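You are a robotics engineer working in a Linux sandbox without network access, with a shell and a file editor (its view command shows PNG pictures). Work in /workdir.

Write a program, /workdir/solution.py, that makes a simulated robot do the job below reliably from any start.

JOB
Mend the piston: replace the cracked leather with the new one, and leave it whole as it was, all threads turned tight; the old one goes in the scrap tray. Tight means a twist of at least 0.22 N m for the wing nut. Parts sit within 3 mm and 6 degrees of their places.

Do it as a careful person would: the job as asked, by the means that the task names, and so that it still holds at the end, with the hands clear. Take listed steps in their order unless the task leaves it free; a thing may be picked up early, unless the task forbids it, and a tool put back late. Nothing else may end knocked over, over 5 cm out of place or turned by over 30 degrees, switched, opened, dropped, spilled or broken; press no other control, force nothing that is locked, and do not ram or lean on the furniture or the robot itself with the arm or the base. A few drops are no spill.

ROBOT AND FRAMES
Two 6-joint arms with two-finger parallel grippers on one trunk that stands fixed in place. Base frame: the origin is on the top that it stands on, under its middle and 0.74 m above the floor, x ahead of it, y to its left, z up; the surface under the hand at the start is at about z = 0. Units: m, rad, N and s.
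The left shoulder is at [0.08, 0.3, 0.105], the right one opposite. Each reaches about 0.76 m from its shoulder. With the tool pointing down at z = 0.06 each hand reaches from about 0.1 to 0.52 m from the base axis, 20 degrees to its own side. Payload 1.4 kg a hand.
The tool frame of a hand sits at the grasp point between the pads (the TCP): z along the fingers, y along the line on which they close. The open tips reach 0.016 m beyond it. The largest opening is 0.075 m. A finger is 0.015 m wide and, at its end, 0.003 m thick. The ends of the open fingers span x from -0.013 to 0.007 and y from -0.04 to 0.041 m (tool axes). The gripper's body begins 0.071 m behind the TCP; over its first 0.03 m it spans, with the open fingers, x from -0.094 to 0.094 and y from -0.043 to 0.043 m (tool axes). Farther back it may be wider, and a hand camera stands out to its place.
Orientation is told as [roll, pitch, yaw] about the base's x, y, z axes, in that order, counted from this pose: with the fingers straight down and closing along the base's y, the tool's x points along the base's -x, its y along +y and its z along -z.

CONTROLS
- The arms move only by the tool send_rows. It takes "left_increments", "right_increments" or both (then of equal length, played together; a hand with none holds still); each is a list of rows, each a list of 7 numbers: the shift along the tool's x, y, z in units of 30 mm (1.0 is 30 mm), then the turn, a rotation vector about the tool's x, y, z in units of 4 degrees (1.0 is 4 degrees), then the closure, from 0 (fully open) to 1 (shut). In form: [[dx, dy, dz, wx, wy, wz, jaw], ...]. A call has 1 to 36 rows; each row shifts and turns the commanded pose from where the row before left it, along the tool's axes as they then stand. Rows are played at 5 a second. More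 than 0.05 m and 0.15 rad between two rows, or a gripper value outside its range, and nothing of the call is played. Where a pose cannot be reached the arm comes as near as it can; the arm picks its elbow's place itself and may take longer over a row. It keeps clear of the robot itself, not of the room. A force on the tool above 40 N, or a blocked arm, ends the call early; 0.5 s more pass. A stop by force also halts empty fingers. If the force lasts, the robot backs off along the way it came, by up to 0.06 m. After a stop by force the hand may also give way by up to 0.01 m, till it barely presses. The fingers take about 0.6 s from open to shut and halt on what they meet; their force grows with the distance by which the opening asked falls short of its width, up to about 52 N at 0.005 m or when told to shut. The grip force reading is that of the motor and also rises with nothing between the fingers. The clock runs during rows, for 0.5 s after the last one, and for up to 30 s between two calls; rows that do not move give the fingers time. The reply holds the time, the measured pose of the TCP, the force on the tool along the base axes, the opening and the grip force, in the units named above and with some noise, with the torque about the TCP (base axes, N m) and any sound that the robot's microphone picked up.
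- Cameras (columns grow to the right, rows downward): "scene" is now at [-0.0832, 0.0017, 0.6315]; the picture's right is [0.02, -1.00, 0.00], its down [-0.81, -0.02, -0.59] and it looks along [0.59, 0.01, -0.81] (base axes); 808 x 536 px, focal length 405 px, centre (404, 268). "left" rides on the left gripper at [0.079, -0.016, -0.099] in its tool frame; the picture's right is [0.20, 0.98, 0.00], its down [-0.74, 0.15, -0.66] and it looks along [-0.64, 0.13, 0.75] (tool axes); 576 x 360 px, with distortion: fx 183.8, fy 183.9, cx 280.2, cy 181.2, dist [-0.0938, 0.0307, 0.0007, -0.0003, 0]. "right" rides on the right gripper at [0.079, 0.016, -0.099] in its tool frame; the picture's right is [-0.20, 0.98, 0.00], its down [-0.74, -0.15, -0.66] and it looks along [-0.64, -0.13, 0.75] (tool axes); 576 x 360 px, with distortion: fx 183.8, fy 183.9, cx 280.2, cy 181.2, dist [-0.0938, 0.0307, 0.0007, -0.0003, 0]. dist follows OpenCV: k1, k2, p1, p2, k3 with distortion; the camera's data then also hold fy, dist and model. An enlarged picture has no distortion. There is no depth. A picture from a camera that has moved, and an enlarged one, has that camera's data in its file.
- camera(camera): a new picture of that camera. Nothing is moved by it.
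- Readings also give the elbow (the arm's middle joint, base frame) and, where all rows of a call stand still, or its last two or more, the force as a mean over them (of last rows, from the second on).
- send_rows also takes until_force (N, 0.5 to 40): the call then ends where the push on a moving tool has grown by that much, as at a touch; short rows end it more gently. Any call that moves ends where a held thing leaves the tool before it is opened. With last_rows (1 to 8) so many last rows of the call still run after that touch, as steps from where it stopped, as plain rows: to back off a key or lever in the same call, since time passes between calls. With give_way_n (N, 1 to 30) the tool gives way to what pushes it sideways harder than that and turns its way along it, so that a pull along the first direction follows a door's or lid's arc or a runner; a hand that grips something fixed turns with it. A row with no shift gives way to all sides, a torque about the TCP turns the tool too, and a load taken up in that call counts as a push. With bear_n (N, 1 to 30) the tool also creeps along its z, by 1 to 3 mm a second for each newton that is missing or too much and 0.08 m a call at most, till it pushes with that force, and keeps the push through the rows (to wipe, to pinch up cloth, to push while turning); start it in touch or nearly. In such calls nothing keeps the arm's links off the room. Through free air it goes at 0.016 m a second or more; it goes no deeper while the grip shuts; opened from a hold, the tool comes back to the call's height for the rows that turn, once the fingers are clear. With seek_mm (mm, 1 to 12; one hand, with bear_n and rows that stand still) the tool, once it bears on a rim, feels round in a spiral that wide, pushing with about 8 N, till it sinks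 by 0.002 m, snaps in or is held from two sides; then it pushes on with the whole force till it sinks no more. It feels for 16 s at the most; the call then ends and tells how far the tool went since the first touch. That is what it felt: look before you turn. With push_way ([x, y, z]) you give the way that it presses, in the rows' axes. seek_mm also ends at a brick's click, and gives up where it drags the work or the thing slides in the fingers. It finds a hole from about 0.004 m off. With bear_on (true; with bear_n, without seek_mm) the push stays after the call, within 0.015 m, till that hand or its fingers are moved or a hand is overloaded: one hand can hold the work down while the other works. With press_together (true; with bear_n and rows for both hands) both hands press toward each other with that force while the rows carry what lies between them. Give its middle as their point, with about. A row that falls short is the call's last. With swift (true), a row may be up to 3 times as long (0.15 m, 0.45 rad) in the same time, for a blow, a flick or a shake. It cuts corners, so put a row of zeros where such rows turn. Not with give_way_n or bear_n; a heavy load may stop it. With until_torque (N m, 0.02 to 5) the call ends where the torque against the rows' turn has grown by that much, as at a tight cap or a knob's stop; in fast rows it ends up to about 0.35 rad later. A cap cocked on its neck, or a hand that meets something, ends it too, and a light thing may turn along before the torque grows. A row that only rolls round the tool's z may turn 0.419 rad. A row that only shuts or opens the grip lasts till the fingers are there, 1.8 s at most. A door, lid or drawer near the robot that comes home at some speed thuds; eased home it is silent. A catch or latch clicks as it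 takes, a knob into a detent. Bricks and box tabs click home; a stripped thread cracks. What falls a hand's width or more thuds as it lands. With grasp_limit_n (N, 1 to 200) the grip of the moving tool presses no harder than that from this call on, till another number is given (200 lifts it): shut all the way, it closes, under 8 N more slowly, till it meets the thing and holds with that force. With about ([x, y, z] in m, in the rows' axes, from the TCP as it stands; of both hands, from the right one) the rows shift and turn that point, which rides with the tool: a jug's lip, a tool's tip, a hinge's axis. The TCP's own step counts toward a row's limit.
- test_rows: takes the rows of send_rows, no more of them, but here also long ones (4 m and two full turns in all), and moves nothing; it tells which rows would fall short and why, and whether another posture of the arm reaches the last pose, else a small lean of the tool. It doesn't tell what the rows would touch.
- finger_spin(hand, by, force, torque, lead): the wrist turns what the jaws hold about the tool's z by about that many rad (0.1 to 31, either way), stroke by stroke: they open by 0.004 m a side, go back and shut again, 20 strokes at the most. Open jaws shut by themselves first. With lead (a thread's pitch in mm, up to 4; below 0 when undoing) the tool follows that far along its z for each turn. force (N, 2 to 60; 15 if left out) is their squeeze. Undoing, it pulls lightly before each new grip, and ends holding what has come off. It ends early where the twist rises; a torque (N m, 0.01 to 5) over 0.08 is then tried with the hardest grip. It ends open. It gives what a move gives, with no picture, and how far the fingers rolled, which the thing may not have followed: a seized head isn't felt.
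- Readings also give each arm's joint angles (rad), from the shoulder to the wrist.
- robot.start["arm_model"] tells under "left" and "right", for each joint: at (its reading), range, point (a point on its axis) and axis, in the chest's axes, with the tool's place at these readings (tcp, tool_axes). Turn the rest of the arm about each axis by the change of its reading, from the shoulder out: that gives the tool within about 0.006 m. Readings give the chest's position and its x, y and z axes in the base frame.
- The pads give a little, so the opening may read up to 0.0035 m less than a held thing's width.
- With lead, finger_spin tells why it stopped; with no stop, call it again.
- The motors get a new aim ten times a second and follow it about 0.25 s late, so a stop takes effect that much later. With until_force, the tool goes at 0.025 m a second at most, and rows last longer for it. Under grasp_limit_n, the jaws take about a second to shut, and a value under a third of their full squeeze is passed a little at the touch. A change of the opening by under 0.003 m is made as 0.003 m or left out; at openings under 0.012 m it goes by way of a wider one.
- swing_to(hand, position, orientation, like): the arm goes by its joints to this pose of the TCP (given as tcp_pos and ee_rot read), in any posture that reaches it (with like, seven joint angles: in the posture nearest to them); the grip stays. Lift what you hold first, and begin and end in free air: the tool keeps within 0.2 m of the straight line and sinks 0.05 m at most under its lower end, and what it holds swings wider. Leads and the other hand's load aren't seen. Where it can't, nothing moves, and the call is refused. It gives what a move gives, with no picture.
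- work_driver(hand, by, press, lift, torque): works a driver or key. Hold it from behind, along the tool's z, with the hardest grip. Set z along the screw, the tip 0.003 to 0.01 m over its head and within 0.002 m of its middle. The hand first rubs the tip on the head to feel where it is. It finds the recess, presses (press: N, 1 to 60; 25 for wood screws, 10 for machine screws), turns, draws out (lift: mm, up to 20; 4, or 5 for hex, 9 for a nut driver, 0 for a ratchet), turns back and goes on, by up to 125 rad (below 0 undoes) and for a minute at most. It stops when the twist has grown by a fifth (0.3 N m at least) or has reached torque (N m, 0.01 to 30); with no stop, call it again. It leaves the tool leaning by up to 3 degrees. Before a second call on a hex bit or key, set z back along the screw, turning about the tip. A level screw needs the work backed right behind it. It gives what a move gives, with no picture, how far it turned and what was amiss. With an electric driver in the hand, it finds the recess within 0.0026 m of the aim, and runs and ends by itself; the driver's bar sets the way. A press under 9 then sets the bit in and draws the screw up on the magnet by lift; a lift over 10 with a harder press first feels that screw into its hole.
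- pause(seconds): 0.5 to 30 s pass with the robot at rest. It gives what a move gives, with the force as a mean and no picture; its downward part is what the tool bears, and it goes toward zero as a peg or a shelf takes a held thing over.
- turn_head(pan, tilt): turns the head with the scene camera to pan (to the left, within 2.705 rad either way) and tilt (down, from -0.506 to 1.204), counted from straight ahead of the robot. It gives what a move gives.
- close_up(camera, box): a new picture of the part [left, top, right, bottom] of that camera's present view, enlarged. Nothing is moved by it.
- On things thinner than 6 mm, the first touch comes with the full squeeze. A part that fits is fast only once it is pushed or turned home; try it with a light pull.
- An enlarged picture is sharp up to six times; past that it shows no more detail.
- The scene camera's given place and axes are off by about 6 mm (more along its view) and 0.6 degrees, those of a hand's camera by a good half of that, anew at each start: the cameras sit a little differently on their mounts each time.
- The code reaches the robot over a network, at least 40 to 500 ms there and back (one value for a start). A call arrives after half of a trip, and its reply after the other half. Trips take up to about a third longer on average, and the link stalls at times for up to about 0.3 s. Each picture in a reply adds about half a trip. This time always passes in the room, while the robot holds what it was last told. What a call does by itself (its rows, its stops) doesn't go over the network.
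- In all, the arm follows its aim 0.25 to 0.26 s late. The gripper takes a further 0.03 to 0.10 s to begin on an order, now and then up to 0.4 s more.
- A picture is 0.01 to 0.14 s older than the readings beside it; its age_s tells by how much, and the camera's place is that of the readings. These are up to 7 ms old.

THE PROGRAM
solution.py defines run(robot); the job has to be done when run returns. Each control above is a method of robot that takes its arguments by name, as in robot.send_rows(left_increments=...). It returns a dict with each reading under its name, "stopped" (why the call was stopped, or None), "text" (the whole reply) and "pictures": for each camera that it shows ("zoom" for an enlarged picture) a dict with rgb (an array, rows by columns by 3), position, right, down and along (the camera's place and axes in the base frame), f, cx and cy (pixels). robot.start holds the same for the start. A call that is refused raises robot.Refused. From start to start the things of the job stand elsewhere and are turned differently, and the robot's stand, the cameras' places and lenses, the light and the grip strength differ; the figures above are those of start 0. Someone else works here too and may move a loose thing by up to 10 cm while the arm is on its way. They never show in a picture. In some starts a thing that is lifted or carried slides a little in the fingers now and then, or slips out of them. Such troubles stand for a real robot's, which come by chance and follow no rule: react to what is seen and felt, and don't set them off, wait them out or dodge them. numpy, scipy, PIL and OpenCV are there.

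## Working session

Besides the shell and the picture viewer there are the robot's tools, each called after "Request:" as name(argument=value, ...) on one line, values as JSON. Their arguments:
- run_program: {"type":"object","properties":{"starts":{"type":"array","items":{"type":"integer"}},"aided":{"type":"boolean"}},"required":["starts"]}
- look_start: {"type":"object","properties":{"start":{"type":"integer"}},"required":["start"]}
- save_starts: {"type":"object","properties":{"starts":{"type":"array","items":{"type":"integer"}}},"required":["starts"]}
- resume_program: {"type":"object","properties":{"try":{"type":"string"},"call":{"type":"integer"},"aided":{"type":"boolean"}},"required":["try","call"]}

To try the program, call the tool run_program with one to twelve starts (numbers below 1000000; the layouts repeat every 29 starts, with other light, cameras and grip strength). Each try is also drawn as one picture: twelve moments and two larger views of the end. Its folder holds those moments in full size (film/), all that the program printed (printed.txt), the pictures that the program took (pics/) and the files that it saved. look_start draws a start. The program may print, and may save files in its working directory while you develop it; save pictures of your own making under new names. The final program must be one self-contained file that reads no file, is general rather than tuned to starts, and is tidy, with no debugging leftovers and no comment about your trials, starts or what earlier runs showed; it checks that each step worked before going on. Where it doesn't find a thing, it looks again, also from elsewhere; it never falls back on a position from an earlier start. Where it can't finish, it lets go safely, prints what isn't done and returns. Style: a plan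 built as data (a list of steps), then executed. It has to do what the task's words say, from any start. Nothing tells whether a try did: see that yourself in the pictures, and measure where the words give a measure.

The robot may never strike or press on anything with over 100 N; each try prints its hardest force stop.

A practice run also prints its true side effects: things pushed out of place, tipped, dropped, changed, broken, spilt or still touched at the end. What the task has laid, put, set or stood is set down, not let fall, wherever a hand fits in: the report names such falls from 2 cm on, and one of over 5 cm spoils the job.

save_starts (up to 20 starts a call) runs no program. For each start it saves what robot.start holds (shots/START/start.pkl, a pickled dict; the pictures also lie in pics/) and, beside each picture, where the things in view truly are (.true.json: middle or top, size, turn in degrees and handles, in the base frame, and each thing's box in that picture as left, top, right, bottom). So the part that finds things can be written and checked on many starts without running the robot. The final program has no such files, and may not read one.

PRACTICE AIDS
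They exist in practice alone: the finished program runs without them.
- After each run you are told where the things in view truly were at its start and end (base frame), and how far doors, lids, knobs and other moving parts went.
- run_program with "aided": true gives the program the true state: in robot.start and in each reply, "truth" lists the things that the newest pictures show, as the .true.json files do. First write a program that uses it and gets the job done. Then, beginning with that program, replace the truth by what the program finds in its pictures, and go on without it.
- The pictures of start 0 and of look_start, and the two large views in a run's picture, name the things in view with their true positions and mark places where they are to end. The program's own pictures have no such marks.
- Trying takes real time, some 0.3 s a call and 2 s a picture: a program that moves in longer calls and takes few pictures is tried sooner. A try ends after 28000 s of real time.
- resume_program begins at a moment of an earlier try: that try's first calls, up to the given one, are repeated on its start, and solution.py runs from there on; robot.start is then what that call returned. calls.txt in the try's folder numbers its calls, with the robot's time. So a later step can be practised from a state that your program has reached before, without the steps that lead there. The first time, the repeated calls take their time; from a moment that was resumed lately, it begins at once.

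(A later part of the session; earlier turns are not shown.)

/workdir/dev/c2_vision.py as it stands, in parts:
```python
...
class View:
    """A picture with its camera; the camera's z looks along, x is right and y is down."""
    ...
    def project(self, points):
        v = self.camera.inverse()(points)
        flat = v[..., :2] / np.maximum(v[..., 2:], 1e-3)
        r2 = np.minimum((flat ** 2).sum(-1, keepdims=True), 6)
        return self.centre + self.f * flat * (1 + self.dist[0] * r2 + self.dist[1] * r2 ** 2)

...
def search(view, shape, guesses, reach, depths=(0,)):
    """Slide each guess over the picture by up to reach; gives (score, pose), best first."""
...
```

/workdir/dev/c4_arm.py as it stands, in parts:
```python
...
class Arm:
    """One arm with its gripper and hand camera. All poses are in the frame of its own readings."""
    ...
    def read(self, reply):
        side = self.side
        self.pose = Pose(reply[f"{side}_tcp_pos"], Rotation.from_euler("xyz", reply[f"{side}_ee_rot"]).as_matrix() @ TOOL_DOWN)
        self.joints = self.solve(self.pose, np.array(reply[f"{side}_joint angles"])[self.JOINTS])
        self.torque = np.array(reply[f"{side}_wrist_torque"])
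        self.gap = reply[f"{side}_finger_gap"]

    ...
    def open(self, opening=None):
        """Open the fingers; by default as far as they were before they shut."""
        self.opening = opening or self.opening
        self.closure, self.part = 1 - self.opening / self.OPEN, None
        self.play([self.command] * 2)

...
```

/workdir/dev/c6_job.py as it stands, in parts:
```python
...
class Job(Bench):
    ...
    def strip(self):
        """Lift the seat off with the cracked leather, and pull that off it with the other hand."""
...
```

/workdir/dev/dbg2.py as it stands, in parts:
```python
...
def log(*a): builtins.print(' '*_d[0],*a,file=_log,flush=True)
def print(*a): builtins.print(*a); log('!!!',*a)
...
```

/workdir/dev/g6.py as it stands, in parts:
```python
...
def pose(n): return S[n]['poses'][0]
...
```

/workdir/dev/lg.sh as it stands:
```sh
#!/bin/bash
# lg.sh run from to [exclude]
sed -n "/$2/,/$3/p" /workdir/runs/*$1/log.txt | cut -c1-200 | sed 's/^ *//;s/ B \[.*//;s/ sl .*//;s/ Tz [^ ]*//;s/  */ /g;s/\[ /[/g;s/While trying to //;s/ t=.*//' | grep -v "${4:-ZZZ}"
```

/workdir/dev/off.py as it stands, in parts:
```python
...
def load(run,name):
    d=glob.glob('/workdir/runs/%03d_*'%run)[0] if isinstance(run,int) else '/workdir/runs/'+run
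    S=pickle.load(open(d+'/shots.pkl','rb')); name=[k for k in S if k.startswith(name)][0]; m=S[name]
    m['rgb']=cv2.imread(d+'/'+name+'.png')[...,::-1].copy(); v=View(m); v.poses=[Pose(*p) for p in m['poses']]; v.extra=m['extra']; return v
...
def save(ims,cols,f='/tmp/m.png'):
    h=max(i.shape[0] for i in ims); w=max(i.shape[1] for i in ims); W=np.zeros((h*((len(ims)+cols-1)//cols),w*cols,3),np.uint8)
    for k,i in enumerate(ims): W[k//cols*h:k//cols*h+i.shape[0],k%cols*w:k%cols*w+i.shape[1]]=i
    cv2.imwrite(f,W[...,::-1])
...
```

View /workdir/runs/029_start84/film.png

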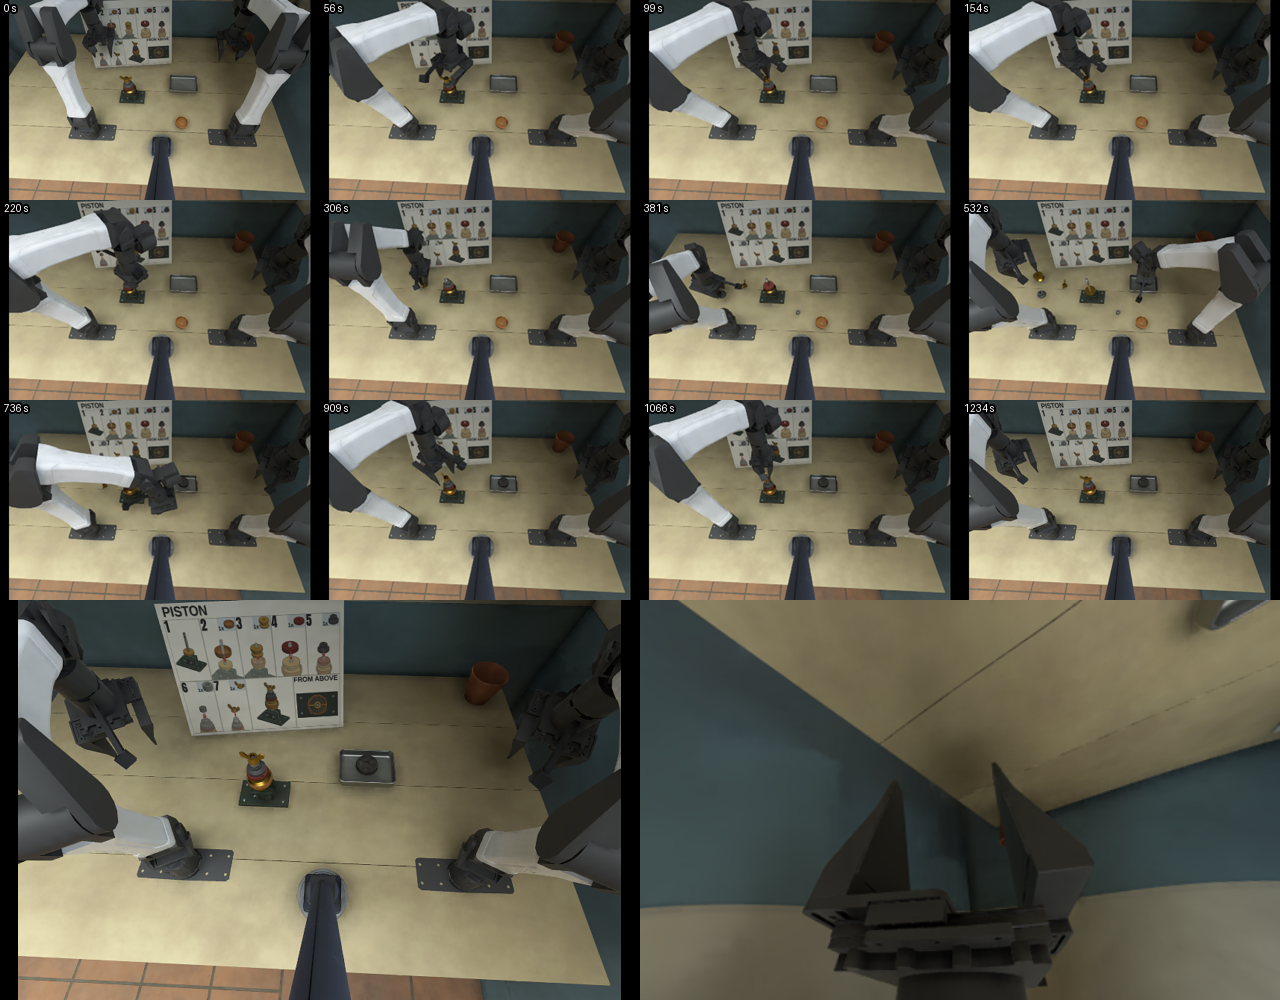

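```bash
cd /workdir/dev; sed -n '/> start_nut/,$p' ../runs/029_start84/log.txt | cut -c1-200 | sed 's/^ *//;s/ sl .*//;s/  */ /g;s/\[ /[/g;s/ t=.*//' > /tmp/a.txt; wc -l /tmp/a.txt; grep -n "grasp_nut" /tmp/a.txt | grep '<' | tr '\n' ' '; echo; sed -n '/> align/,/> surround_nut/p' /tmp/a.txt | cut -c1-130; tail -42 /tmp/a.txt | cut -c1-130
```

```text
336 /tmp/a.txt
83:< grasp_nut (-0.6063,0.1497) 91:< grasp_nut (1.595,0.1499) 102:< grasp_nut (1.57,0.1491) 112:< grasp_nut (1.596,0.1482) 123:< grasp_nut (1.574,0.1475) 134:< grasp_nut (1.571,0.147) 144:< grasp_nut (1.58,0.1459) 174:< grasp_nut (1.582,0.1451) 204:< grasp_nut (1.579,0.1445) 234:< grasp_nut (1.568,0.1439) 264:< grasp_nut (1.594,0.1432) 294:< grasp_nut (1.577,0.1424) 
> align 0.0887
> go left P[236 150 199]
mv l 17 P[236 150 199] err [-1.2 -1.6 -0.4] 0.6 F [-0.6 2.3 -2.5] Tz -0.03 gap 22.7
see 136 nut 0.83 at [240.5 148. 182.6] d [1. 0.3 -0.9] ax [-0.2 -0.6]
see 136 rod6 0.77 at [239. 151. 153.2] d [-1.3 1.5 -0.8] ax [1. -0.3]
FOOT [0.5 -2.5 181.5]
mv l 6 P[234 151 173] err [0.6 -1.4 1.6] 0.4 F [-0.3 -1.2 1.7] Tz 0.03 gap 22.7
see 137 nut 0.84 at [239.4 149.6 159. ] d [-0.4 0.2 0.2] ax [0.2 0. ]
see 137 rod6 0.74 at [240.3 151.4 153.1] d [1.3 0.3 -0. ] ax [0. 0.1]
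FOOT [-1.2 -1.6 157.8]
mv l 1 P[236 151 173] err [0.3 -0.4 0.6] 0.3 F [0.5 -1.5 1.4] Tz -0.01 gap 22.7
see 138 nut 0.87 at [241.2 151. 157.5] d [0.4 0.1 -0.2] ax [0.1 -0.1]
see 138 rod6 0.75 at [240. 151.3 153. ] d [-0.3 -0. -0.1] ax [0. -0.]
FOOT [1. -0.3 156.5]
mv l 1 P[235 151 173] err [-0.1 1.4 0.1] 0.5 F [-1.2 -1.6 -0.2] Tz 0.01 gap 22.7
see 139 nut 0.82 at [239.8 152.4 157.3] d [-0.3 -0.3 0.1] ax [-0.1 0.2]
see 139 rod6 0.73 at [239.9 151.3 153.2] d [-0.1 -0.1 0.2] ax [-0. 0.]
FOOT [-0.2 1.2 156. ]
mv l 1 P[235 152 173] err [1.1 0.1 -0.6] 0.2 F [0.3 0.4 0.1] Tz 0.02 gap 22.7
see 140 nut 0.83 at [241.1 151.5 156.7] d [0. 0.2 0.1] ax [0.1 -0. ]
see 140 rod6 0.74 at [239.4 150.5 153.2] d [-0.5 -0.8 -0. ] ax [0. -0.]
FOOT [1.6 1.1 155.5]
mv l 1 P[235 151 173] err [0.1 0.6 -1. ] 0.2 F [0.8 0.7 -0.2] Tz -0.03 gap 22.7
see 141 nut 0.84 at [239.7 150.9 156.6] d [0.1 -0.1 0.4] ax [-0.2 -0.1]
see 141 rod6 0.76 at [239.4 150.7 153.4] d [0.1 0.2 0.2] ax [0. -0.]
FOOT [0.2 0.3 155.2]
mv l 4 P[234 151 165] err [-0.8 -0.7 3. ] 0.5 F [0.7 -0.5 2.9] Tz 0.00 gap 22.5
> feel P[234 151 165] 0.0035
mv l 21 P[234 151 165] err [-0.7 -0.2 3.4] 0.7 F [0.8 -1.4 3.6] Tz -0.03 gap 22.3
see 142 nut 0.55 at [241.4 151.2 150.5] d [2.8 0.4 -2.3] ax [-3.3 3. ]
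see 142 rod6 0.76 at [239.4 150.4 153.6] d [-0.1 -0.2 0.2] ax [0. -0.]
FOOT [2.1 0.7 149. ]
mv l 5 P[233 153 169] err [2.9 0. 0.5] 1.4 F [0.5 -1.2 2.1] Tz 0.06 gap 21.8
see 143 nut 0.65 at [238.8 149.6 152.2] d [-2.8 -2.3 1. ] ax [-0.6 2.4]
see 143 rod6 0.75 at [240.5 149.8 152.9] d [1.2 -0.7 -0.7] ax [-0.1 0.2]
FOOT [-1.7 -0.1 151.3]
mv l 5 P[240 154 167] err [-0.7 0.4 2.5] 0.4 F [-0.5 -1.2 2.7] Tz 0.09 gap 21.6
see 144 nut 0.57 at [239. 149.4 152.6] d [0.2 -1.1 0.2] ax [-1.4 3.8]
see 144 rod6 0.75 at [241.6 148.6 152.5] d [1. -1.1 -0.3] ax [-0.3 0.1]
FOOT [-2.5 0.8 151.9]
mv l 5 P[243 153 167] err [-2.3 1.1 3.3] 0.7 F [0.2 -0.5 3.4] Tz 0.09 gap 21.6
> comes_free
mv l 5 P[241 153 182] err [-0.4 0.4 -6.3] 1.4 F [-0.6 -0.2 -6.1] Tz -0.01 gap 18.9
see 145 rod6 0.72 at [239.8 147.8 153. ] d [-1.8 -0.8 0.5] ax [-0.8 0.5]
see 145 nut 0.83 at [239.1 147.8 151.5] d [0.2 -0.6 -0.5] ax [0.2 -1. ]
< comes_free None
mv l 2 P[242 153 193] err [-0.7 -0.1 0.1] 0.3 F [-0.2 1.5 -2.7] Tz 0.02 gap 75.0
> tighten
> start_nut
> surround_nut 0.151 1.571
mv l 2 P[239 151 158] err [0.8 0.2 -1.3] 0.9 F [-1.2 1. 0.1] Tz 0.07 gap 22.9
mv l 2 P[240 151 158] err [0.6 -0.1 -1.3] 0.9 F [-1.7 1.2 -0.1] Tz 0.11 gap 22.9
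mv l 2 P[240 151 158] err [0.7 -0.1 -1.1] 0.7 F [-1.9 1.8 -0.4] Tz 0.06 gap 22.9
mv l 2 P[240 151 158] err [0.4 0.4 -1. ] 1.1 F [-2.1 1.3 -0.2] Tz 0.11 gap 22.9
mv l 2 P[240 151 157] err [0.9 -0.2 -1. ] 0.9 F [-1. 0.6 -0.1] Tz 0.06 gap 22.9
mv l 2 P[241 151 157] err [0.7 0.2 -0.9] 0.9 F [-2.5 2.1 0.6] Tz 0.03 gap 22.9
mv l 2 P[241 151 157] err [0.8 0.1 -0.9] 1.0 F [-1.1 1.7 -0.3] Tz 0.05 gap 22.9
mv l 2 P[241 151 157] err [1.3 0. -0.8] 0.8 F [-1. 0. -0.7] Tz 0.05 gap 22.9
mv l 2 P[241 150 157] err [1.4 -0.1 -0.8] 1.1 F [0.3 2. -0.3] Tz 0.09 gap 22.9
mv l 2 P[241 150 157] err [1.6 -0.1 -0.8] 0.9 F [-0.1 1. 0.8] Tz 0.05 gap 22.9
mv l 2 P[241 150 157] err [1.9 -0.4 -0.8] 1.2 F [-0.1 2.2 -0.5] Tz 0.09 gap 22.9
mv l 2 P[241 150 157] err [1.7 -0.2 -0.8] 1.0 F [2.2 -0.4 0.8] Tz 0.08 gap 22.9
mv l 2 P[241 150 156] err [1.7 -0.5 -0.8] 0.9 F [3.2 -1.1 1.5] Tz 0.03 gap 22.9
mv l 2 P[241 149 156] err [1.9 -0.8 -0.8] 0.9 F [3.1 -0.2 1.7] Tz 0.04 gap 22.9
mv l 2 P[240 149 156] err [1.8 -0.6 -0.9] 1.1 F [1.9 -1.5 1. ] Tz 0.08 gap 22.9
mv l 2 P[240 149 156] err [2. -0.7 -1. ] 1.2 F [2.1 -2.1 1.9] Tz 0.10 gap 22.9
mv l 2 P[240 149 156] err [1.9 -0.7 -0.9] 1.7 F [2.4 0.1 -1.5] Tz 0.21 gap 22.9
mv l 2 P[239 149 156] err [2.4 -0.5 -0.9] 2.4 F [2.7 -0.1 -0.1] Tz 0.29 gap 22.9
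mv l 1 P[239 149 156] err [2.3 -0.3 -1. ] 2.4 F [1. -1. 0.5] Tz 0.26 gap 22.9
mv l 1 P[239 149 156] err [2.5 -0.2 -1.1] 2.3 F [2.4 -1. 1.2] Tz 0.25 gap 22.9
mv l 1 P[239 148 156] err [2.6 -0.4 -0.9] 2.2 F [1.7 0.4 -3.6] Tz 0.23 gap 22.7
mv l 1 P[239 148 155] err [2.5 -0.4 -1. ] 1.8 F [2. -1.3 0.5] Tz 0.24 gap 22.7
mv l 1 P[239 148 155] err [2.7 -0.5 -0.9] 2.3 F [1.5 -0.4 -1.7] Tz 0.19 gap 22.7
mv l 2 P[239 148 155] err [2.7 0.4 -1. ] 2.8 F [2.5 -0.5 0. ] Tz 0.33 gap 22.5
mv l 1 P[239 148 155] err [2.6 0.8 -1.1] 3.0 F [0.5 1.2 -0.4] Tz 0.37 gap 22.7
mv l 1 P[239 148 155] err [2.8 0.4 -1.2] 3.0 F [1.6 0.7 -0.3] Tz 0.36 gap 22.7
mv l 1 P[238 148 155] err [2.7 0.8 -1.1] 2.6 F [1.2 -0.1 -1.2] Tz 0.27 gap 22.7
mv l 1 P[238 148 155] err [3. 0.6 -1. ] 2.6 F [2.4 -0.4 -1.3] Tz 0.32 gap 22.9
mv l 1 P[238 148 155] err [3.1 0.9 -1. ] 2.5 F [2.5 -0.8 0. ] Tz 0.28 gap 22.9
mv l 1 P[238 148 155] err [3.1 1. -1.1] 2.9 F [2.4 -2. 0.8] Tz 0.35 gap 22.9
mv l 1 P[238 148 155] err [3.2 0.9 -1.1] 3.2 F [2. -1. 0.4] Tz 0.44 gap 22.9
mv l 5 P[238 152 193] err [-0.9 1.8 1.5] 0.9 F [1.3 0.3 0.3] Tz 0.01 gap 74.5
> go left P[239 154 216]
mv l 15 P[239 154 216] err [-0.1 1.1 -0.1] 0.5 F [-0.7 -0.2 -0.5] Tz 0.02 gap 74.5
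see 162 rod7 0.72 at [240.6 149.6 153.1] d [1.6 -1.6 -2.3] ax [-1.7 -1.3]
see 163 rod7 0.75 at [240.6 149.6 153.1] d [0. -0. 0.] ax [-0. -0.]
see 163 nut 0.86 at [240.1 149.6 143.2] d [-0.4 -0. 0.5] ax [-0.3 -0.2]
> withdraw
> go left P[250 389 160]
mv l 16 P[250 389 160] err [1.9 2.4 0.6] 0.4 F [1.8 0.3 1.1] Tz 0.00 gap 74.5
!!! The piston is mended.
END
```

```bash
cd /workdir/dev; cat > tq.py <<'EOF'
import sys,re
for s in sys.argv[1:]:
    L=open(f'/workdir/runs/{s}/log.txt').read().split('\n')
    i=[k for k,l in enumerate(L) if '> tighten' in l]
    if not i: continue
    cur=None; print(s)
    out=[]
    for l in L[i[0]:]:
        if '< grasp_nut' in l:
            m=re.search(r'\((.*),(.*)\)',l); cur=['roll %.0f foot %.1f:'%(float(m[1])*57.3,float(m[2])*1e3)]; out.append(cur)
        elif '> grasp_nut' in l or '> go' in l: cur=None
        elif '!!!' in l: out.append([l.strip()]); cur=None
        elif cur is not None and ' mv ' in l:
            m=re.search(r'Tz (\S+) gap (\S+)',l); cur.append('%d'%round(float(m[1])*100))
            cur[0]=cur[0].split(' g')[0]+' g%s'%m[2]
    for c in out[:int(__import__('os').environ.get('N',40))]: print(' '.join(c))
EOF
N=36 python3 tq.py 029_start66; N=20 python3 tq.py 029_start58
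```

```text
029_start66
roll -45 foot 149.6: g22.6 10
roll 92 foot 149.6: g22.6 8 4 5 5
roll 90 foot 149.0: g22.6 7 3 8 6
roll 91 foot 148.0: g23.0 6 8 8 7
roll 90 foot 147.3: g22.6 8 3 8 5
roll 91 foot 146.8: g23.0 8 4 5 8
roll 91 foot 146.0: g22.6 6 6 4 8 7 6 7 9 7 5 6 5 5 7 7 6 7 5 4 8 7 5 3
roll 91 foot 145.1: g22.6 7 6 6 9 8 9 9 6 6 9 7 5 8 6 0 7 6 4 8 10 5 5 9
roll 92 foot 144.6: g22.6 7 10 2 9 8 7 7 4 7 8 9 6 4 3 3 5 5 8 3 9 8 3 9
roll 92 foot 143.7: g22.6 6 5 8 6 8 6 7 6 4 6 5 3 4 6 3 4 8 9 6 3 6 3 3
roll 92 foot 142.9: g22.6 8 3 7 6 8 7 7 9 4 7 2 3 7 8 1 8 6 10 4 11 3 6 6
roll 92 foot 141.9: g22.6 3 7 4 3 7 3 7 6 5 1 4 4 6 9 11 8 5 12 12 19 23 24 26 23 27 34 30 39
roll -64 foot 141.4: g22.6 13 25 26 23 26 24 30 35
roll -64 foot 141.5: g22.6 11 25 22 24 18 35
roll -64 foot 141.5: g22.6 13 30 27 26 28 11 30
roll -65 foot 141.3: g22.6 16 29 27 32 24 23 30
roll -65 foot 141.3: g22.6 14 29 30 30 28 20 25
roll -65 foot 141.3: g22.6 14 26 24 26 23 19 21
roll -66 foot 141.3: g22.6 10 30 28 23 24 21 26
roll -66 foot 141.4: g22.6 12 29 34 29 28 22 15
roll -66 foot 141.3: g22.6 15 28 31 30 21 24
roll -67 foot 141.2: g22.6 15 24 31 28 29 22
roll -67 foot 141.2: g22.6 14 25 25 25 24 21
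roll -67 foot 141.6: g22.6 11 27 27 26 25 24
roll -67 foot 141.3: g22.6 10 23 25 29 24 20
roll -67 foot 141.3: g22.6 14 27 24 24 23 18
roll -68 foot 141.2: g22.6 17 26 28 25 23 23
roll -68 foot 141.3: g22.6 16 24 23 23 23 20
roll -68 foot 141.4: g22.6 15 29 29 27 26
roll -68 foot 141.4: g22.6 12 23 26 22 27
!!! While trying to turn the wing nut tight: the wing nut does not get tight.
roll -68 foot 141.1: g22.6 16 28 32 27 25
roll -69 foot 141.3: g22.6 15 26 25 24 23
roll -69 foot 141.3: g22.6 19 28 31 25 25
roll -69 foot 141.4: g22.6 14 28 28 28 23
roll -69 foot 141.6: g22.6 11 25 28 24 21
029_start58
roll -56 foot 149.5: g22.8 9
roll 90 foot 149.9: g22.8 4 8 7 1
roll 90 foot 149.1: g22.8 7 4 6 7
roll -61 foot 148.7: g22.8 5
roll 70 foot 147.4: g22.8 8 4 8
roll 89 foot 147.4: g22.8 2 7 3
roll 90 foot 146.4: g22.8 6 7 8 8 9 7 5 10 9 8
roll 90 foot 145.8: g22.8 9 6 8 7 10 4 7 8 5 9 7 8 6 5 4 6 6 6 8 8 5 5 7
roll 89 foot 145.1: g22.8 5 4 6 9 3 10 7 7 6 6 7 9 7 7 9 6 10 7 11 8 5 6 5
roll 91 foot 144.8: g22.8 4 7 4 5 3 6 9 5 8 8 9 6 8 7 11 8 9 6 8 3 8 6 6
roll 90 foot 143.7: g22.8 9 5 10 8 7 7 7 5 6 8 8 4 5 7 7 8 9 8 8 5 6 6 6
roll 90 foot 143.0: g22.8 3 6 7 9 9 8 8 8 7 8 6 5 10 7 9 6 5 7 9 8 7 7 10
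roll 90 foot 142.0: g22.4 5 5 5 3 7 7 8 7 8 2 8 8 8 5 4 4 13 11 10 26 21 20 19 19
roll -73 foot 142.0: g22.4 28 17 21
roll -73 foot 142.0: g22.4 23 24 15 19
roll -73 foot 142.0: g22.4 22 20 17
roll -73 foot 142.1: g22.4 29 14 18
roll -74 foot 141.9: g22.4 23 23 18 18
roll -74 foot 142.1: g22.4 21 16 18
roll -74 foot 142.0: g22.4 18 19 16
```

```bash
cd /workdir/dev; python3 - <<'EOF'
import pickle,numpy as np
s=pickle.load(open('/workdir/shots/0/start.pkl','rb')); print(np.round(np.degrees(s['arm_model']['left']['range'])))
EOF
N=16 python3 tq.py 029_start60 029_start75;  python3 tq.py 029_start58 | tail -4; N=400 python3 tq.py 029_start75 029_start66 | grep -B3 -A1 mended
```

```text
[[-148.  173.]
 [ -88.  118.]
 [   0.    0.]
 [   2.  175.]
 [ -88.   88.]
 [   2.  178.]
 [-118.  118.]]
029_start60
roll -36 foot 149.7: g23.0 0
roll 91 foot 149.7: g23.0 7 2 7 4
roll 91 foot 148.8: g23.0 4 5 0 6
roll 91 foot 148.2: g23.0 7 6 8 6
roll 90 foot 147.3: g23.0 3 9 6
roll 90 foot 146.6: g23.0 5 7 4 6
roll 90 foot 145.8: g23.0 6 9 7 7 5 9 6 7 5 2 4 7 5 7 7 2 7 8 4 5 3 2 5
roll 90 foot 145.2: g23.0 3 10 7 10 9 9 4 5 10 7 10 5 5 5 9 6 11 4 7 6 2 8 2
roll 91 foot 144.4: g23.0 5 7 4 6 5 6 7 2 6 6 9 5 7 3 7 7 5 7 4 10 6 3 2
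roll 91 foot 143.5: g23.0 6 6 5 3 2 5 3 6 4 6 6 6 6 10 6 5 6 4 5 4 2 11 2
roll 91 foot 143.0: g23.0 5 5 8 8 8 6 10 5 9 9 2 7 5 7 4 6 5 9 7 5 7 5 8
roll 91 foot 142.3: g22.8 8 6 6 3 6 7 9 9 3 8 5 8 5 9 7 8 8 15 23 21 22 22 21 19 32 27 27 31 33 40 34
roll -61 foot 141.6: g22.8 20 19 29 25 30 31
roll -62 foot 141.8: g22.8 29 19 28 34 32 28 28 27 33
roll -62 foot 141.7: g22.8 22 18 26 29 30 27 26 25
roll -63 foot 141.6: g22.8 19 20 31 23 25
029_start75
roll 50 foot 150.2: g22.9 7 3 6
roll 100 foot 149.4: g22.6 6 5 7 8
roll 82 foot 149.0: g22.9 9 7 7
roll 100 foot 148.2: g22.6 8 6 6 5
roll 81 foot 147.3: g22.9 7 4 5
roll 100 foot 146.7: g22.6 5 5 7 4 2
roll 81 foot 145.9: g22.9 4 7 8 7 11 6 4 5 6 6 8 7 6 7 4 4 10 9 5 8 6 4
roll 100 foot 145.2: g22.6 0 5 5 8 3 4 5 6 8 9 5 6 7 7 7 -2 5 4 4 9 7 4 8 4
roll 82 foot 144.2: g22.9 6 6 6 4 7 2 5 5 3 4 8 9 8 5 6 7 8 10 10 3 2 6
roll 82 foot 144.0: g22.6 9 7 6 3 6 6 4 6 10 10 3 7 7 7 6 7 7 6 3 7 1 3
roll 106 foot 142.9: g22.9 5 3 5 5 9 4 7 5 7 7 3 6 4 9 6 9 5 3 4 6 0 6 5 7 7
roll 90 foot 142.5: g22.6 3 5 8 6 5 3 3 5 7 7 6 8 2 8 8 11 18 20 15 30 23 19 25 25 23 33 23 23
roll -61 foot 141.7: g22.6 15 17 27 21 32
roll -61 foot 141.6: g22.6 15 19 21 26
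roll -61 foot 141.7: g22.6 16 19 25 22 22 28
roll -61 foot 141.6: g22.6 13 20 23 25 20 28
roll -74 foot 142.0: g22.4 18 19 16
roll -74 foot 142.0: g22.6 24 16 17
roll 106 foot 141.9: g75.0 21 20 35 28 26 20 53 4
!!! The piston is mended.
roll -68 foot 141.7: g22.6 14 16 27
roll -68 foot 141.8: g22.6 15 19 28
roll -68 foot 141.7: g75.0 13 -2 56 -4
!!! The piston is mended.
029_start66
--
roll -74 foot 141.4: g22.6 13 31 28
roll -74 foot 141.4: g22.6 12 29 28
roll 106 foot 141.4: g74.9 14 30 32 31 29 21 75 5
!!! The piston is mended.
```

```bash
cd /workdir/dev; ./lg.sh 029_start79 'comes_free' 'recover' | tail -32 | cut -c1-140; ./lg.sh 029_start79 'survey' 'set_aside' | cut -c1-140 | head -30
```

```text
shut gap 22.8 34.5
< grasp_nut (-1.593,0.1494)
mv l 24 P[291 145 166] err [0.3 -0.2 -0.1] 0.6 F [2.7 -2. 2.1] gap 22.8
> comes_free
mv l 5 P[291 146 178] err [-0.4 0.3 -11.6] 1.9 F [-3.3 -1.2 -12.2] gap 22.8
see 030 rod7 0.74 at [290.6 146.1 156.4] d [-2. 4.7 -1.4] ax [0.3 -0.6]
see 030 nut 0.78 at [290.7 146. 154.3] d [-0. -0.1 -1.1] ax [0.4 0. ]
< comes_free None
> grasp_nut 1.571 -1.571 0.1494
mv l 25 P[292 142 167] err [1.1 0.5 -0.1] 0.3 F [1.1 -0.9 1.7] gap 75.0
see 031 rod7 0.75 at [292.8 141.1 157.7] d [2.2 -4.9 1.2] ax [-0.3 0.6]
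see 031 nut 0.85 at [293. 141.4 156. ] d [0.1 0.3 0.9] ax [-0.5 0.3]
mv l 1 P[292 142 168] err [-0.6 0.1 -0.6] 0.2 F [0.4 -1. 0.6] gap 75.0
shut gap 22.8 38.5
< grasp_nut (-1.587,0.1503)
mv l 25 P[291 146 167] err [0.2 0.3 -0.3] 0.2 F [1.6 -1.3 1.6] gap 22.8
> comes_free
mv l 5 P[290 146 179] err [1.7 -0.1 -0.5] 0.1 F [-2.4 0.7 -1.2] gap 22.8
see 032 rod7 0.74 at [291.9 145.4 156. ] d [-0.9 4.2 -1.5] ax [0.3 -0.5]
see 032 nut 0.76 at [292.5 145.5 166.4] d [0.8 -0.5 11.4] ax [-0.4 -1. ]
< comes_free P[292 146 166]
mv l 3 P[291 146 195] err [0.1 1.3 0.3] 0.3 F [-0.4 -0.8 -1.4] gap 22.8
> park left left
> free_spot left left
< free_spot P[181 120 12]
> go left P[181 120 47]
mv l 17 P[181 120 47] err [4.1 2.9 33.9] 4.3 F [-12. -0.2 28.8] gap 22.8
see 033 nut 0.72 at [185.6 123.6 68.9] d [1.4 0.9 -0.3] ax [0.2 0.6]
> set_down left P[179 119 12]
TEXT stopped in row 9 (left hand): the force on the tool passed its limit at 43 N (the readings are from after the stop); the commanded pose
!!! unscrew the wing nut and set it aside: stopped in row 9 (left hand): the force on the tool passed its limit at 43 N (the readings are fr
> recover
> survey
> find piston
see 001 rod7 0.85 at [289.5 145.9 153.7] d [-3.4 -0.8 3.8] ax [-0.5 -0.1]
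< find P[291 146 0]
see 002 vise 0.75 at [287.2 144.6 5.2] d [-3.9 -1.5 5.1] ax [-0. 0.]
> go left P[250 389 160]
mv l 11 P[250 389 160] err [-2.1 1. -1.1] 0.3 F [1.1 0.5 1.2] gap 75.0
see 003 fingers 0.84 at [248.2 385.4 155.5] d [2.7 -4. 2.7] ax [0. 0.]
> go right P[250 -389 160]
mv r 11 P[250 -389 160] err [-0.7 -0.8 -0.7] 0.5 F [1.4 0.2 2.1] gap 75.0
see 004 fingers 0.84 at [246.9 -389.2 158. ] d [2.8 -0.9 0.6] ax [0. 0.]
> find scrap tray
see 006 tray 0.69 at [380.4 -109.2 -11.3] d [0.6 0.4 1.6] ax [-0.2 -0.4]
see 007 tray 0.81 at [367. -104.3 4.2] d [5.1 11.1 16.6] ax [-0.5 -0.2]
see 008 tray 0.81 at [367.2 -104.3 4. ] d [5.3 12.5 17.8] ax [-1. -1.4]
see 009 tray 0.80 at [365.9 -104.1 4.8] d [5.4 13.4 18.1] ax [-1. -0.1]
< find P[370 -105 0]
> find new leather
see 011 new 0.59 at [336.8 255.2 18.1] d [-19.5 10. -29.1] ax [-2.5 1.4]
see 012 new 0.59 at [335.5 254.6 20. ] d [-21.1 10.7 -31.7] ax [-3.1 1.6]
see 013 new 0.88 at [339.2 256.5 -0.1] d [-3.5 -1.6 5.2] ax [-0.4 -0.9]
< find P[339 256 0]
> set_aside wing nut
```

View /workdir/runs/029_start79/film.png

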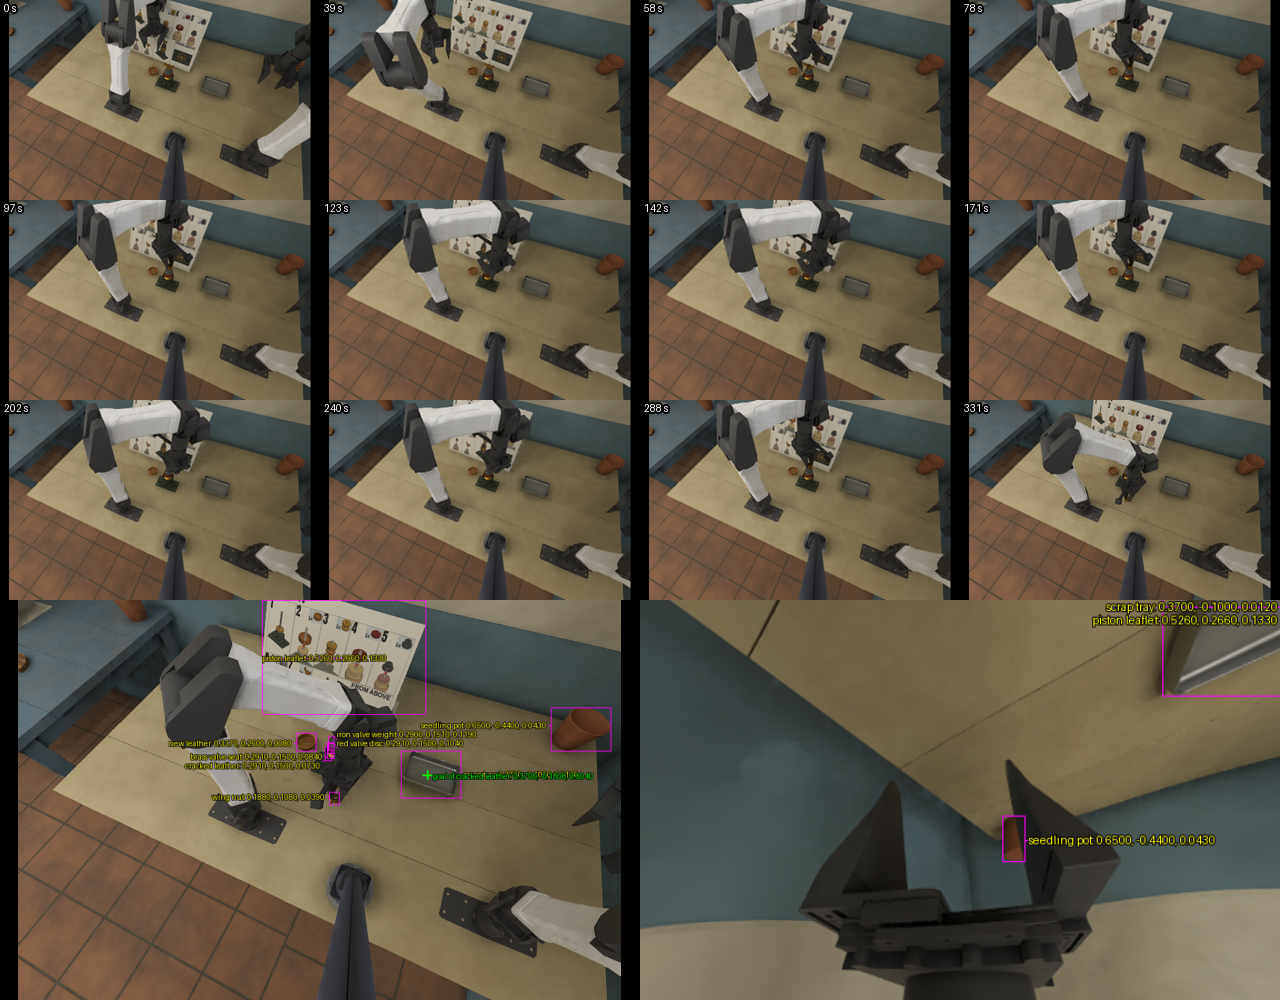

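```bash
cd /workdir/dev; ls ../runs/029_start79/film ../runs/029_start79 | tr '\n' ' ' | cut -c1-900; echo; tail -32 ../runs/029_start79/calls.txt | head -12 | cut -c1-250; python3 - <<'EOF'
import pickle,numpy as np
from PIL import Image
import glob
f=sorted(glob.glob('/workdir/runs/029_start79/film/*'))
print(f[-3:])
S=pickle.load(open('/workdir/runs/029_start79/shots.pkl','rb'))
for k in ('033',): print({a:np.round(S[k][a],3) for a in ('position','right','down','along')})
im=Image.open([x for x in f if 'scene' in x or 1][11]); print(im.size)
w,h=im.size
im.crop((int(w*.25),int(h*.15),int(w*.75),int(h*.65))).resize((1212,804),Image.LANCZOS).save('/tmp/m.png')
EOF
```

```text
../runs/029_start79: 000.jpg 001.jpg 002.jpg 003.jpg 004.jpg 005.jpg 006.jpg 007.jpg 008.jpg 009.jpg 010.jpg 011.jpg 012.jpg 013.jpg 014.jpg 015.jpg 016.jpg 017.jpg 018.jpg 019.jpg 020.jpg 021.jpg 022.jpg 023.jpg 024.jpg 025.jpg 026.jpg 027.jpg 028.jpg 029.jpg 030.jpg 031.jpg 032.jpg 033.jpg 034.jpg 035.jpg 036.jpg calls.txt film film.png log.txt pics printed.txt shots.pkl solution.py  ../runs/029_start79/film: 00_0s.png 01_39s.png 02_58s.png 03_78s.png 04_97s.png 05_123s.png 06_142s.png 07_171s.png 08_202s.png 09_240s.png 10_288s.png 11_331s.png 

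100 282.3 s send_rows
101 288.3 s send_rows
102 290.2 s send_rows
103 290.3 s close_up
104 292.9 s send_rows
105 297.5 s send_rows
106 297.6 s close_up
107 300.3 s send_rows
108 301.6 s send_rows
109 302.5 s swing_to
110 304.1 s send_rows
111 304.3 s close_up
['/workdir/runs/029_start79/film/09_240s.png', '/workdir/runs/029_start79/film/10_288s.png', '/workdir/runs/029_start79/film/11_331s.png']
{'position': array([0.102, 0.126, 0.178]), 'right': array([-0.009,  1.   , -0.015]), 'down': array([0.716, 0.017, 0.698]), 'along': array([ 0.698, -0.004, -0.716])}
(640, 400)
```

View /tmp/m.png

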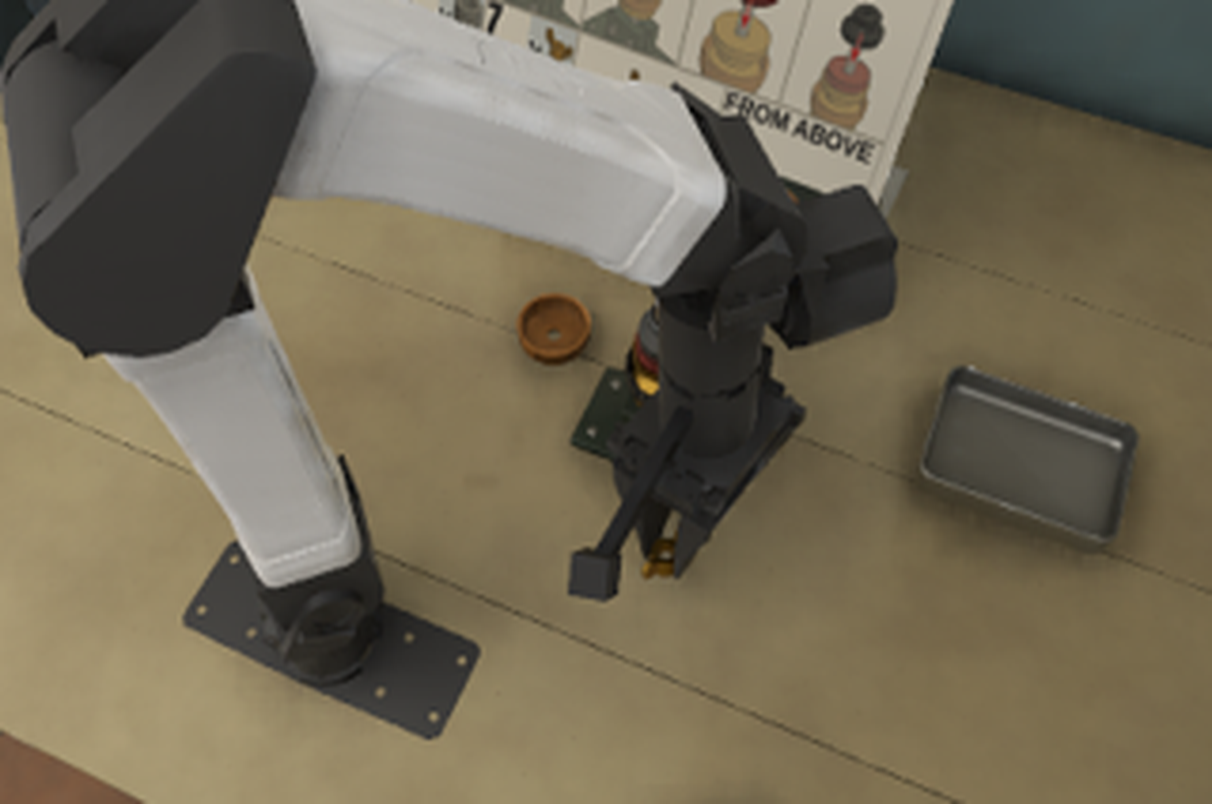

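```bash
cd /workdir/dev; cat > /tmp/g.py <<'EOF'
import glob,pickle
exec(''.join(open(f).read() for f in sorted(glob.glob('/workdir/dev/c[1-9]_*.py'))))
class R: pass
tiles=[]
for n in (0,21,5):
    R.start=pickle.load(open(f'/workdir/shots/{n}/start.pkl','rb'))
    v=View(R.start['pictures']['scene'])
    for side in ('left','right'):
        a=Arm(R,side,{})
        c=v.project(a.pose([0,0,-.08])); K=4; x0,y0=(c-[52,52]).astype(int)
        im=cv2.warpAffine(v.rgb,np.array([[K,0,-K*x0],[0,K,-K*y0]],float),(420,420),flags=cv2.INTER_CUBIC)
        im=(255*(im/255.)**.5).astype(np.uint8)
        for (hx,hy),col in (((.094,.043),(0,255,0)),((.043,.094),(255,0,0))):
            for z in (-.071,-.101):
                P=v.project(a.pose([(hx,hy,z),(-hx,hy,z),(-hx,-hy,z),(hx,-hy,z)])); cv2.polylines(im,[((P-[x0,y0])*K).astype(np.int32)],True,col,1)
        tiles.append(im)
cv2.imwrite('/tmp/m.png',np.vstack([np.hstack(tiles[0::2]),np.hstack(tiles[1::2])])[...,::-1])
EOF
python3 /tmp/g.py
```

```text
(no output)
```

View /tmp/m.png

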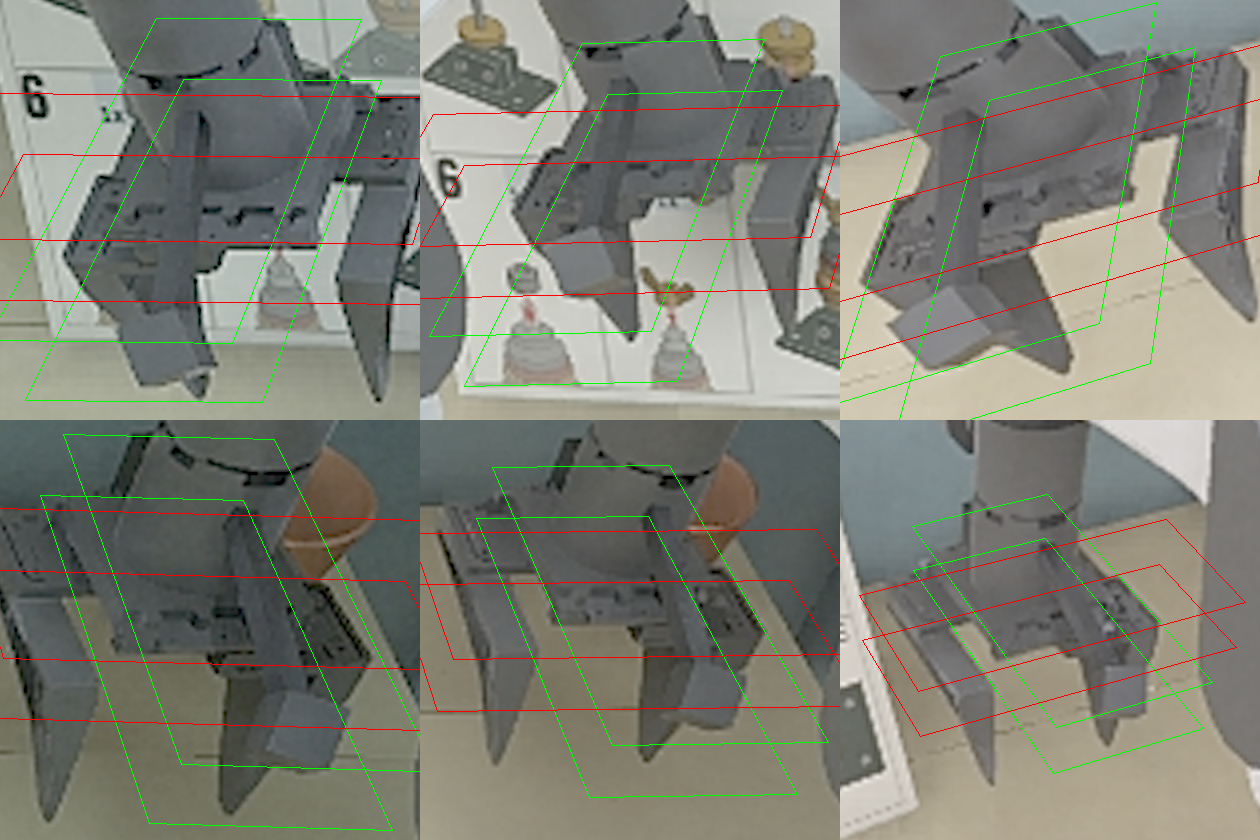

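```bash
cd /workdir/dev; ./lg.sh 029_start72 '> strip' 'out of reach' '^> go\|^> free' | cut -c1-150 | awk '/set_down/{s=1} /see|!!!/{s=0} !(s&&/^mv/)' | head -60
```

```text
> strip
> lift_off valve seat in the cracked leather
mv l 22 P[282 141 202] err [-0.2 -1.1 -2.7] 0.6 F [1.9 -1. 0.9] gap 72.1
see 068 rod3 0.80 at [291.1 135.5 162. ] d [3.9 -2.4 -0. ] ax [-0.4 0.2]
mv l 9 P[291 136 117] err [0. -0.7 1.6] 0.6 F [0.6 -0.5 1.5] gap 72.1
see 069 rod3 0.79 at [286.6 139.2 161.2] d [-4.5 3.7 -0.4] ax [0. -0.1]
mv l 2 P[287 140 110] err [-0. 0.5 -0.2] 0.1 F [0.8 -1.8 1.2] gap 72.1
see 070 rod3 0.77 at [286.1 139.8 161.9] d [-0.5 0.7 0.8] ax [-0. -0.]
shut gap 46.9 46.1
mv l 24 P[285 139 221] err [2.8 -2.4 1.5] 1.4 F [-0.9 1. -3. ] gap 46.9
see 071 pair 0.56 at [290.4 132. 190.8] d [-0.4 -1.6 0.5] ax [0.6 0.3]
see 071 seat 0.89 at [290.2 132.1 193.8] d [-0.4 -1.6 0.5] ax [0.6 0.3]
> park left left
< free_spot P[397 42 29]
mv l 15 P[397 42 64] err [0.8 -3. 3.4] 1.2 F [1. -0.7 -1.3] gap 46.9
see 072 seat 0.87 at [399.5 38.4 37.8] d [-1.4 1.8 -0.6] ax [0. 0.2]
> set_down left P[399 40 30]
see 073 seat 0.93 at [406.6 36.7 8.3] d [3.5 -2.7 -1.2] ax [-2.2 2.1]
mv l 12 P[281 143 202] err [0.3 0.3 -0.9] 0.2 F [0.4 0.2 0.7] gap 72.1
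see 074 rod1 0.68 at [295.1 135.4 159.3] d [8.8 -4.4 -3.2] ax [0.8 0.4]
see 075 rod1 0.66 at [295.4 135.2 159.1] d [0.3 -0.2 -0.3] ax [0.1 -0.1]
see 075 pair 0.48 at [296.3 133.7 76. ] d [-3. 1. 3.] ax [-0.7 0.1]
> lift_off valve seat in the cracked leather
mv l 3 P[291 138 200] err [0.6 -1. -1.7] 0.3 F [-2.1 1.6 -2. ] gap 72.1
see 076 rod3 0.57 at [293.3 137. 160.6] d [-2. 1.8 1.7] ax [0.8 0.1]
mv l 9 P[292 137 115] err [-0.6 1.8 0.9] 0.3 F [0.5 -0.5 1. ] gap 72.1
see 077 rod3 0.61 at [287.1 139.7 160.4] d [-6.3 2.7 0.1] ax [-1.1 0.5]
mv l 1 P[287 139 109] err [-0.4 1.3 -1. ] 0.7 F [1.9 0. 1.1] gap 72.1
see 078 rod3 0.57 at [285.5 138.7 161.7] d [-1.4 -1. 1.4] ax [0.1 -0.1]
mv l 1 P[286 139 110] err [-0.3 0.3 -0.3] 0.3 F [2.1 0.7 0.7] gap 72.1
see 079 rod3 0.57 at [285.2 138.7 161.9] d [-0.3 -0.1 0.2] ax [-0.3 0.1]
shut gap 9.5 50.0
!!! pull the cracked leather off the valve seat: the fingers did not close on the part.
> recover
mv l 11 P[281 142 192] err [0.7 -0.9 -1.4] 0.1 F [-0.9 1. -1.3] gap 72.1
> strip
> set_aside valve seat
> scrap
> find cracked leather
mv l 7 P[218 189 140] err [1. -1.7 0.8] 0.7 F [1.7 -1.1 0.9] gap 72.1
see 081 old 0.27 at [403.5 266.1 -16.4] d [12.1 0.5 10.7] ax [1.7 -3.4]
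see 082 old 0.30 at [329.4 112. 28.7] d [-7.6 -3.8 -8.2] ax [-1. 0.5]
see 083 old 0.25 at [406.6 269.2 -35.4] d [5.3 1.8 -6.4] ax [-0.3 -1.4]
mv l 13 P[250 389 160] err [-0.5 1.9 -0.2] 1.1 F [0.7 -0.1 -0.8] gap 72.1
see 086 old 0.27 at [400.9 304.5 -35.5] d [6.7 -12.4 13.6] ax [0.3 -1.7]
see 089 old 0.46 at [312. 152. 46.5] d [-18.7 -9.1 29.3] ax [0.3 2.2]
see 090 old 0.35 at [313.9 152.2 54. ] d [-16.4 7.9 -22.8] ax [-0.1 4.7]
< find P[342 163 2]
> pick_up right cracked leather .
> rescue cracked leather right
> pick_up right cracked leather . 0.008
> pick_up right cracked leather . 0.008
> pick_up right cracked leather . 0.008
> pick_up right cracked leather . 0.008
> pick_up right cracked leather . 0.008
> pick_up left cracked leather . 0.008
> pick_up left cracked leather . 0.008
> pick_up left cracked leather . 0.008
> pick_up left cracked leather . 0.008
> pick_up left cracked leather . 0.008
```

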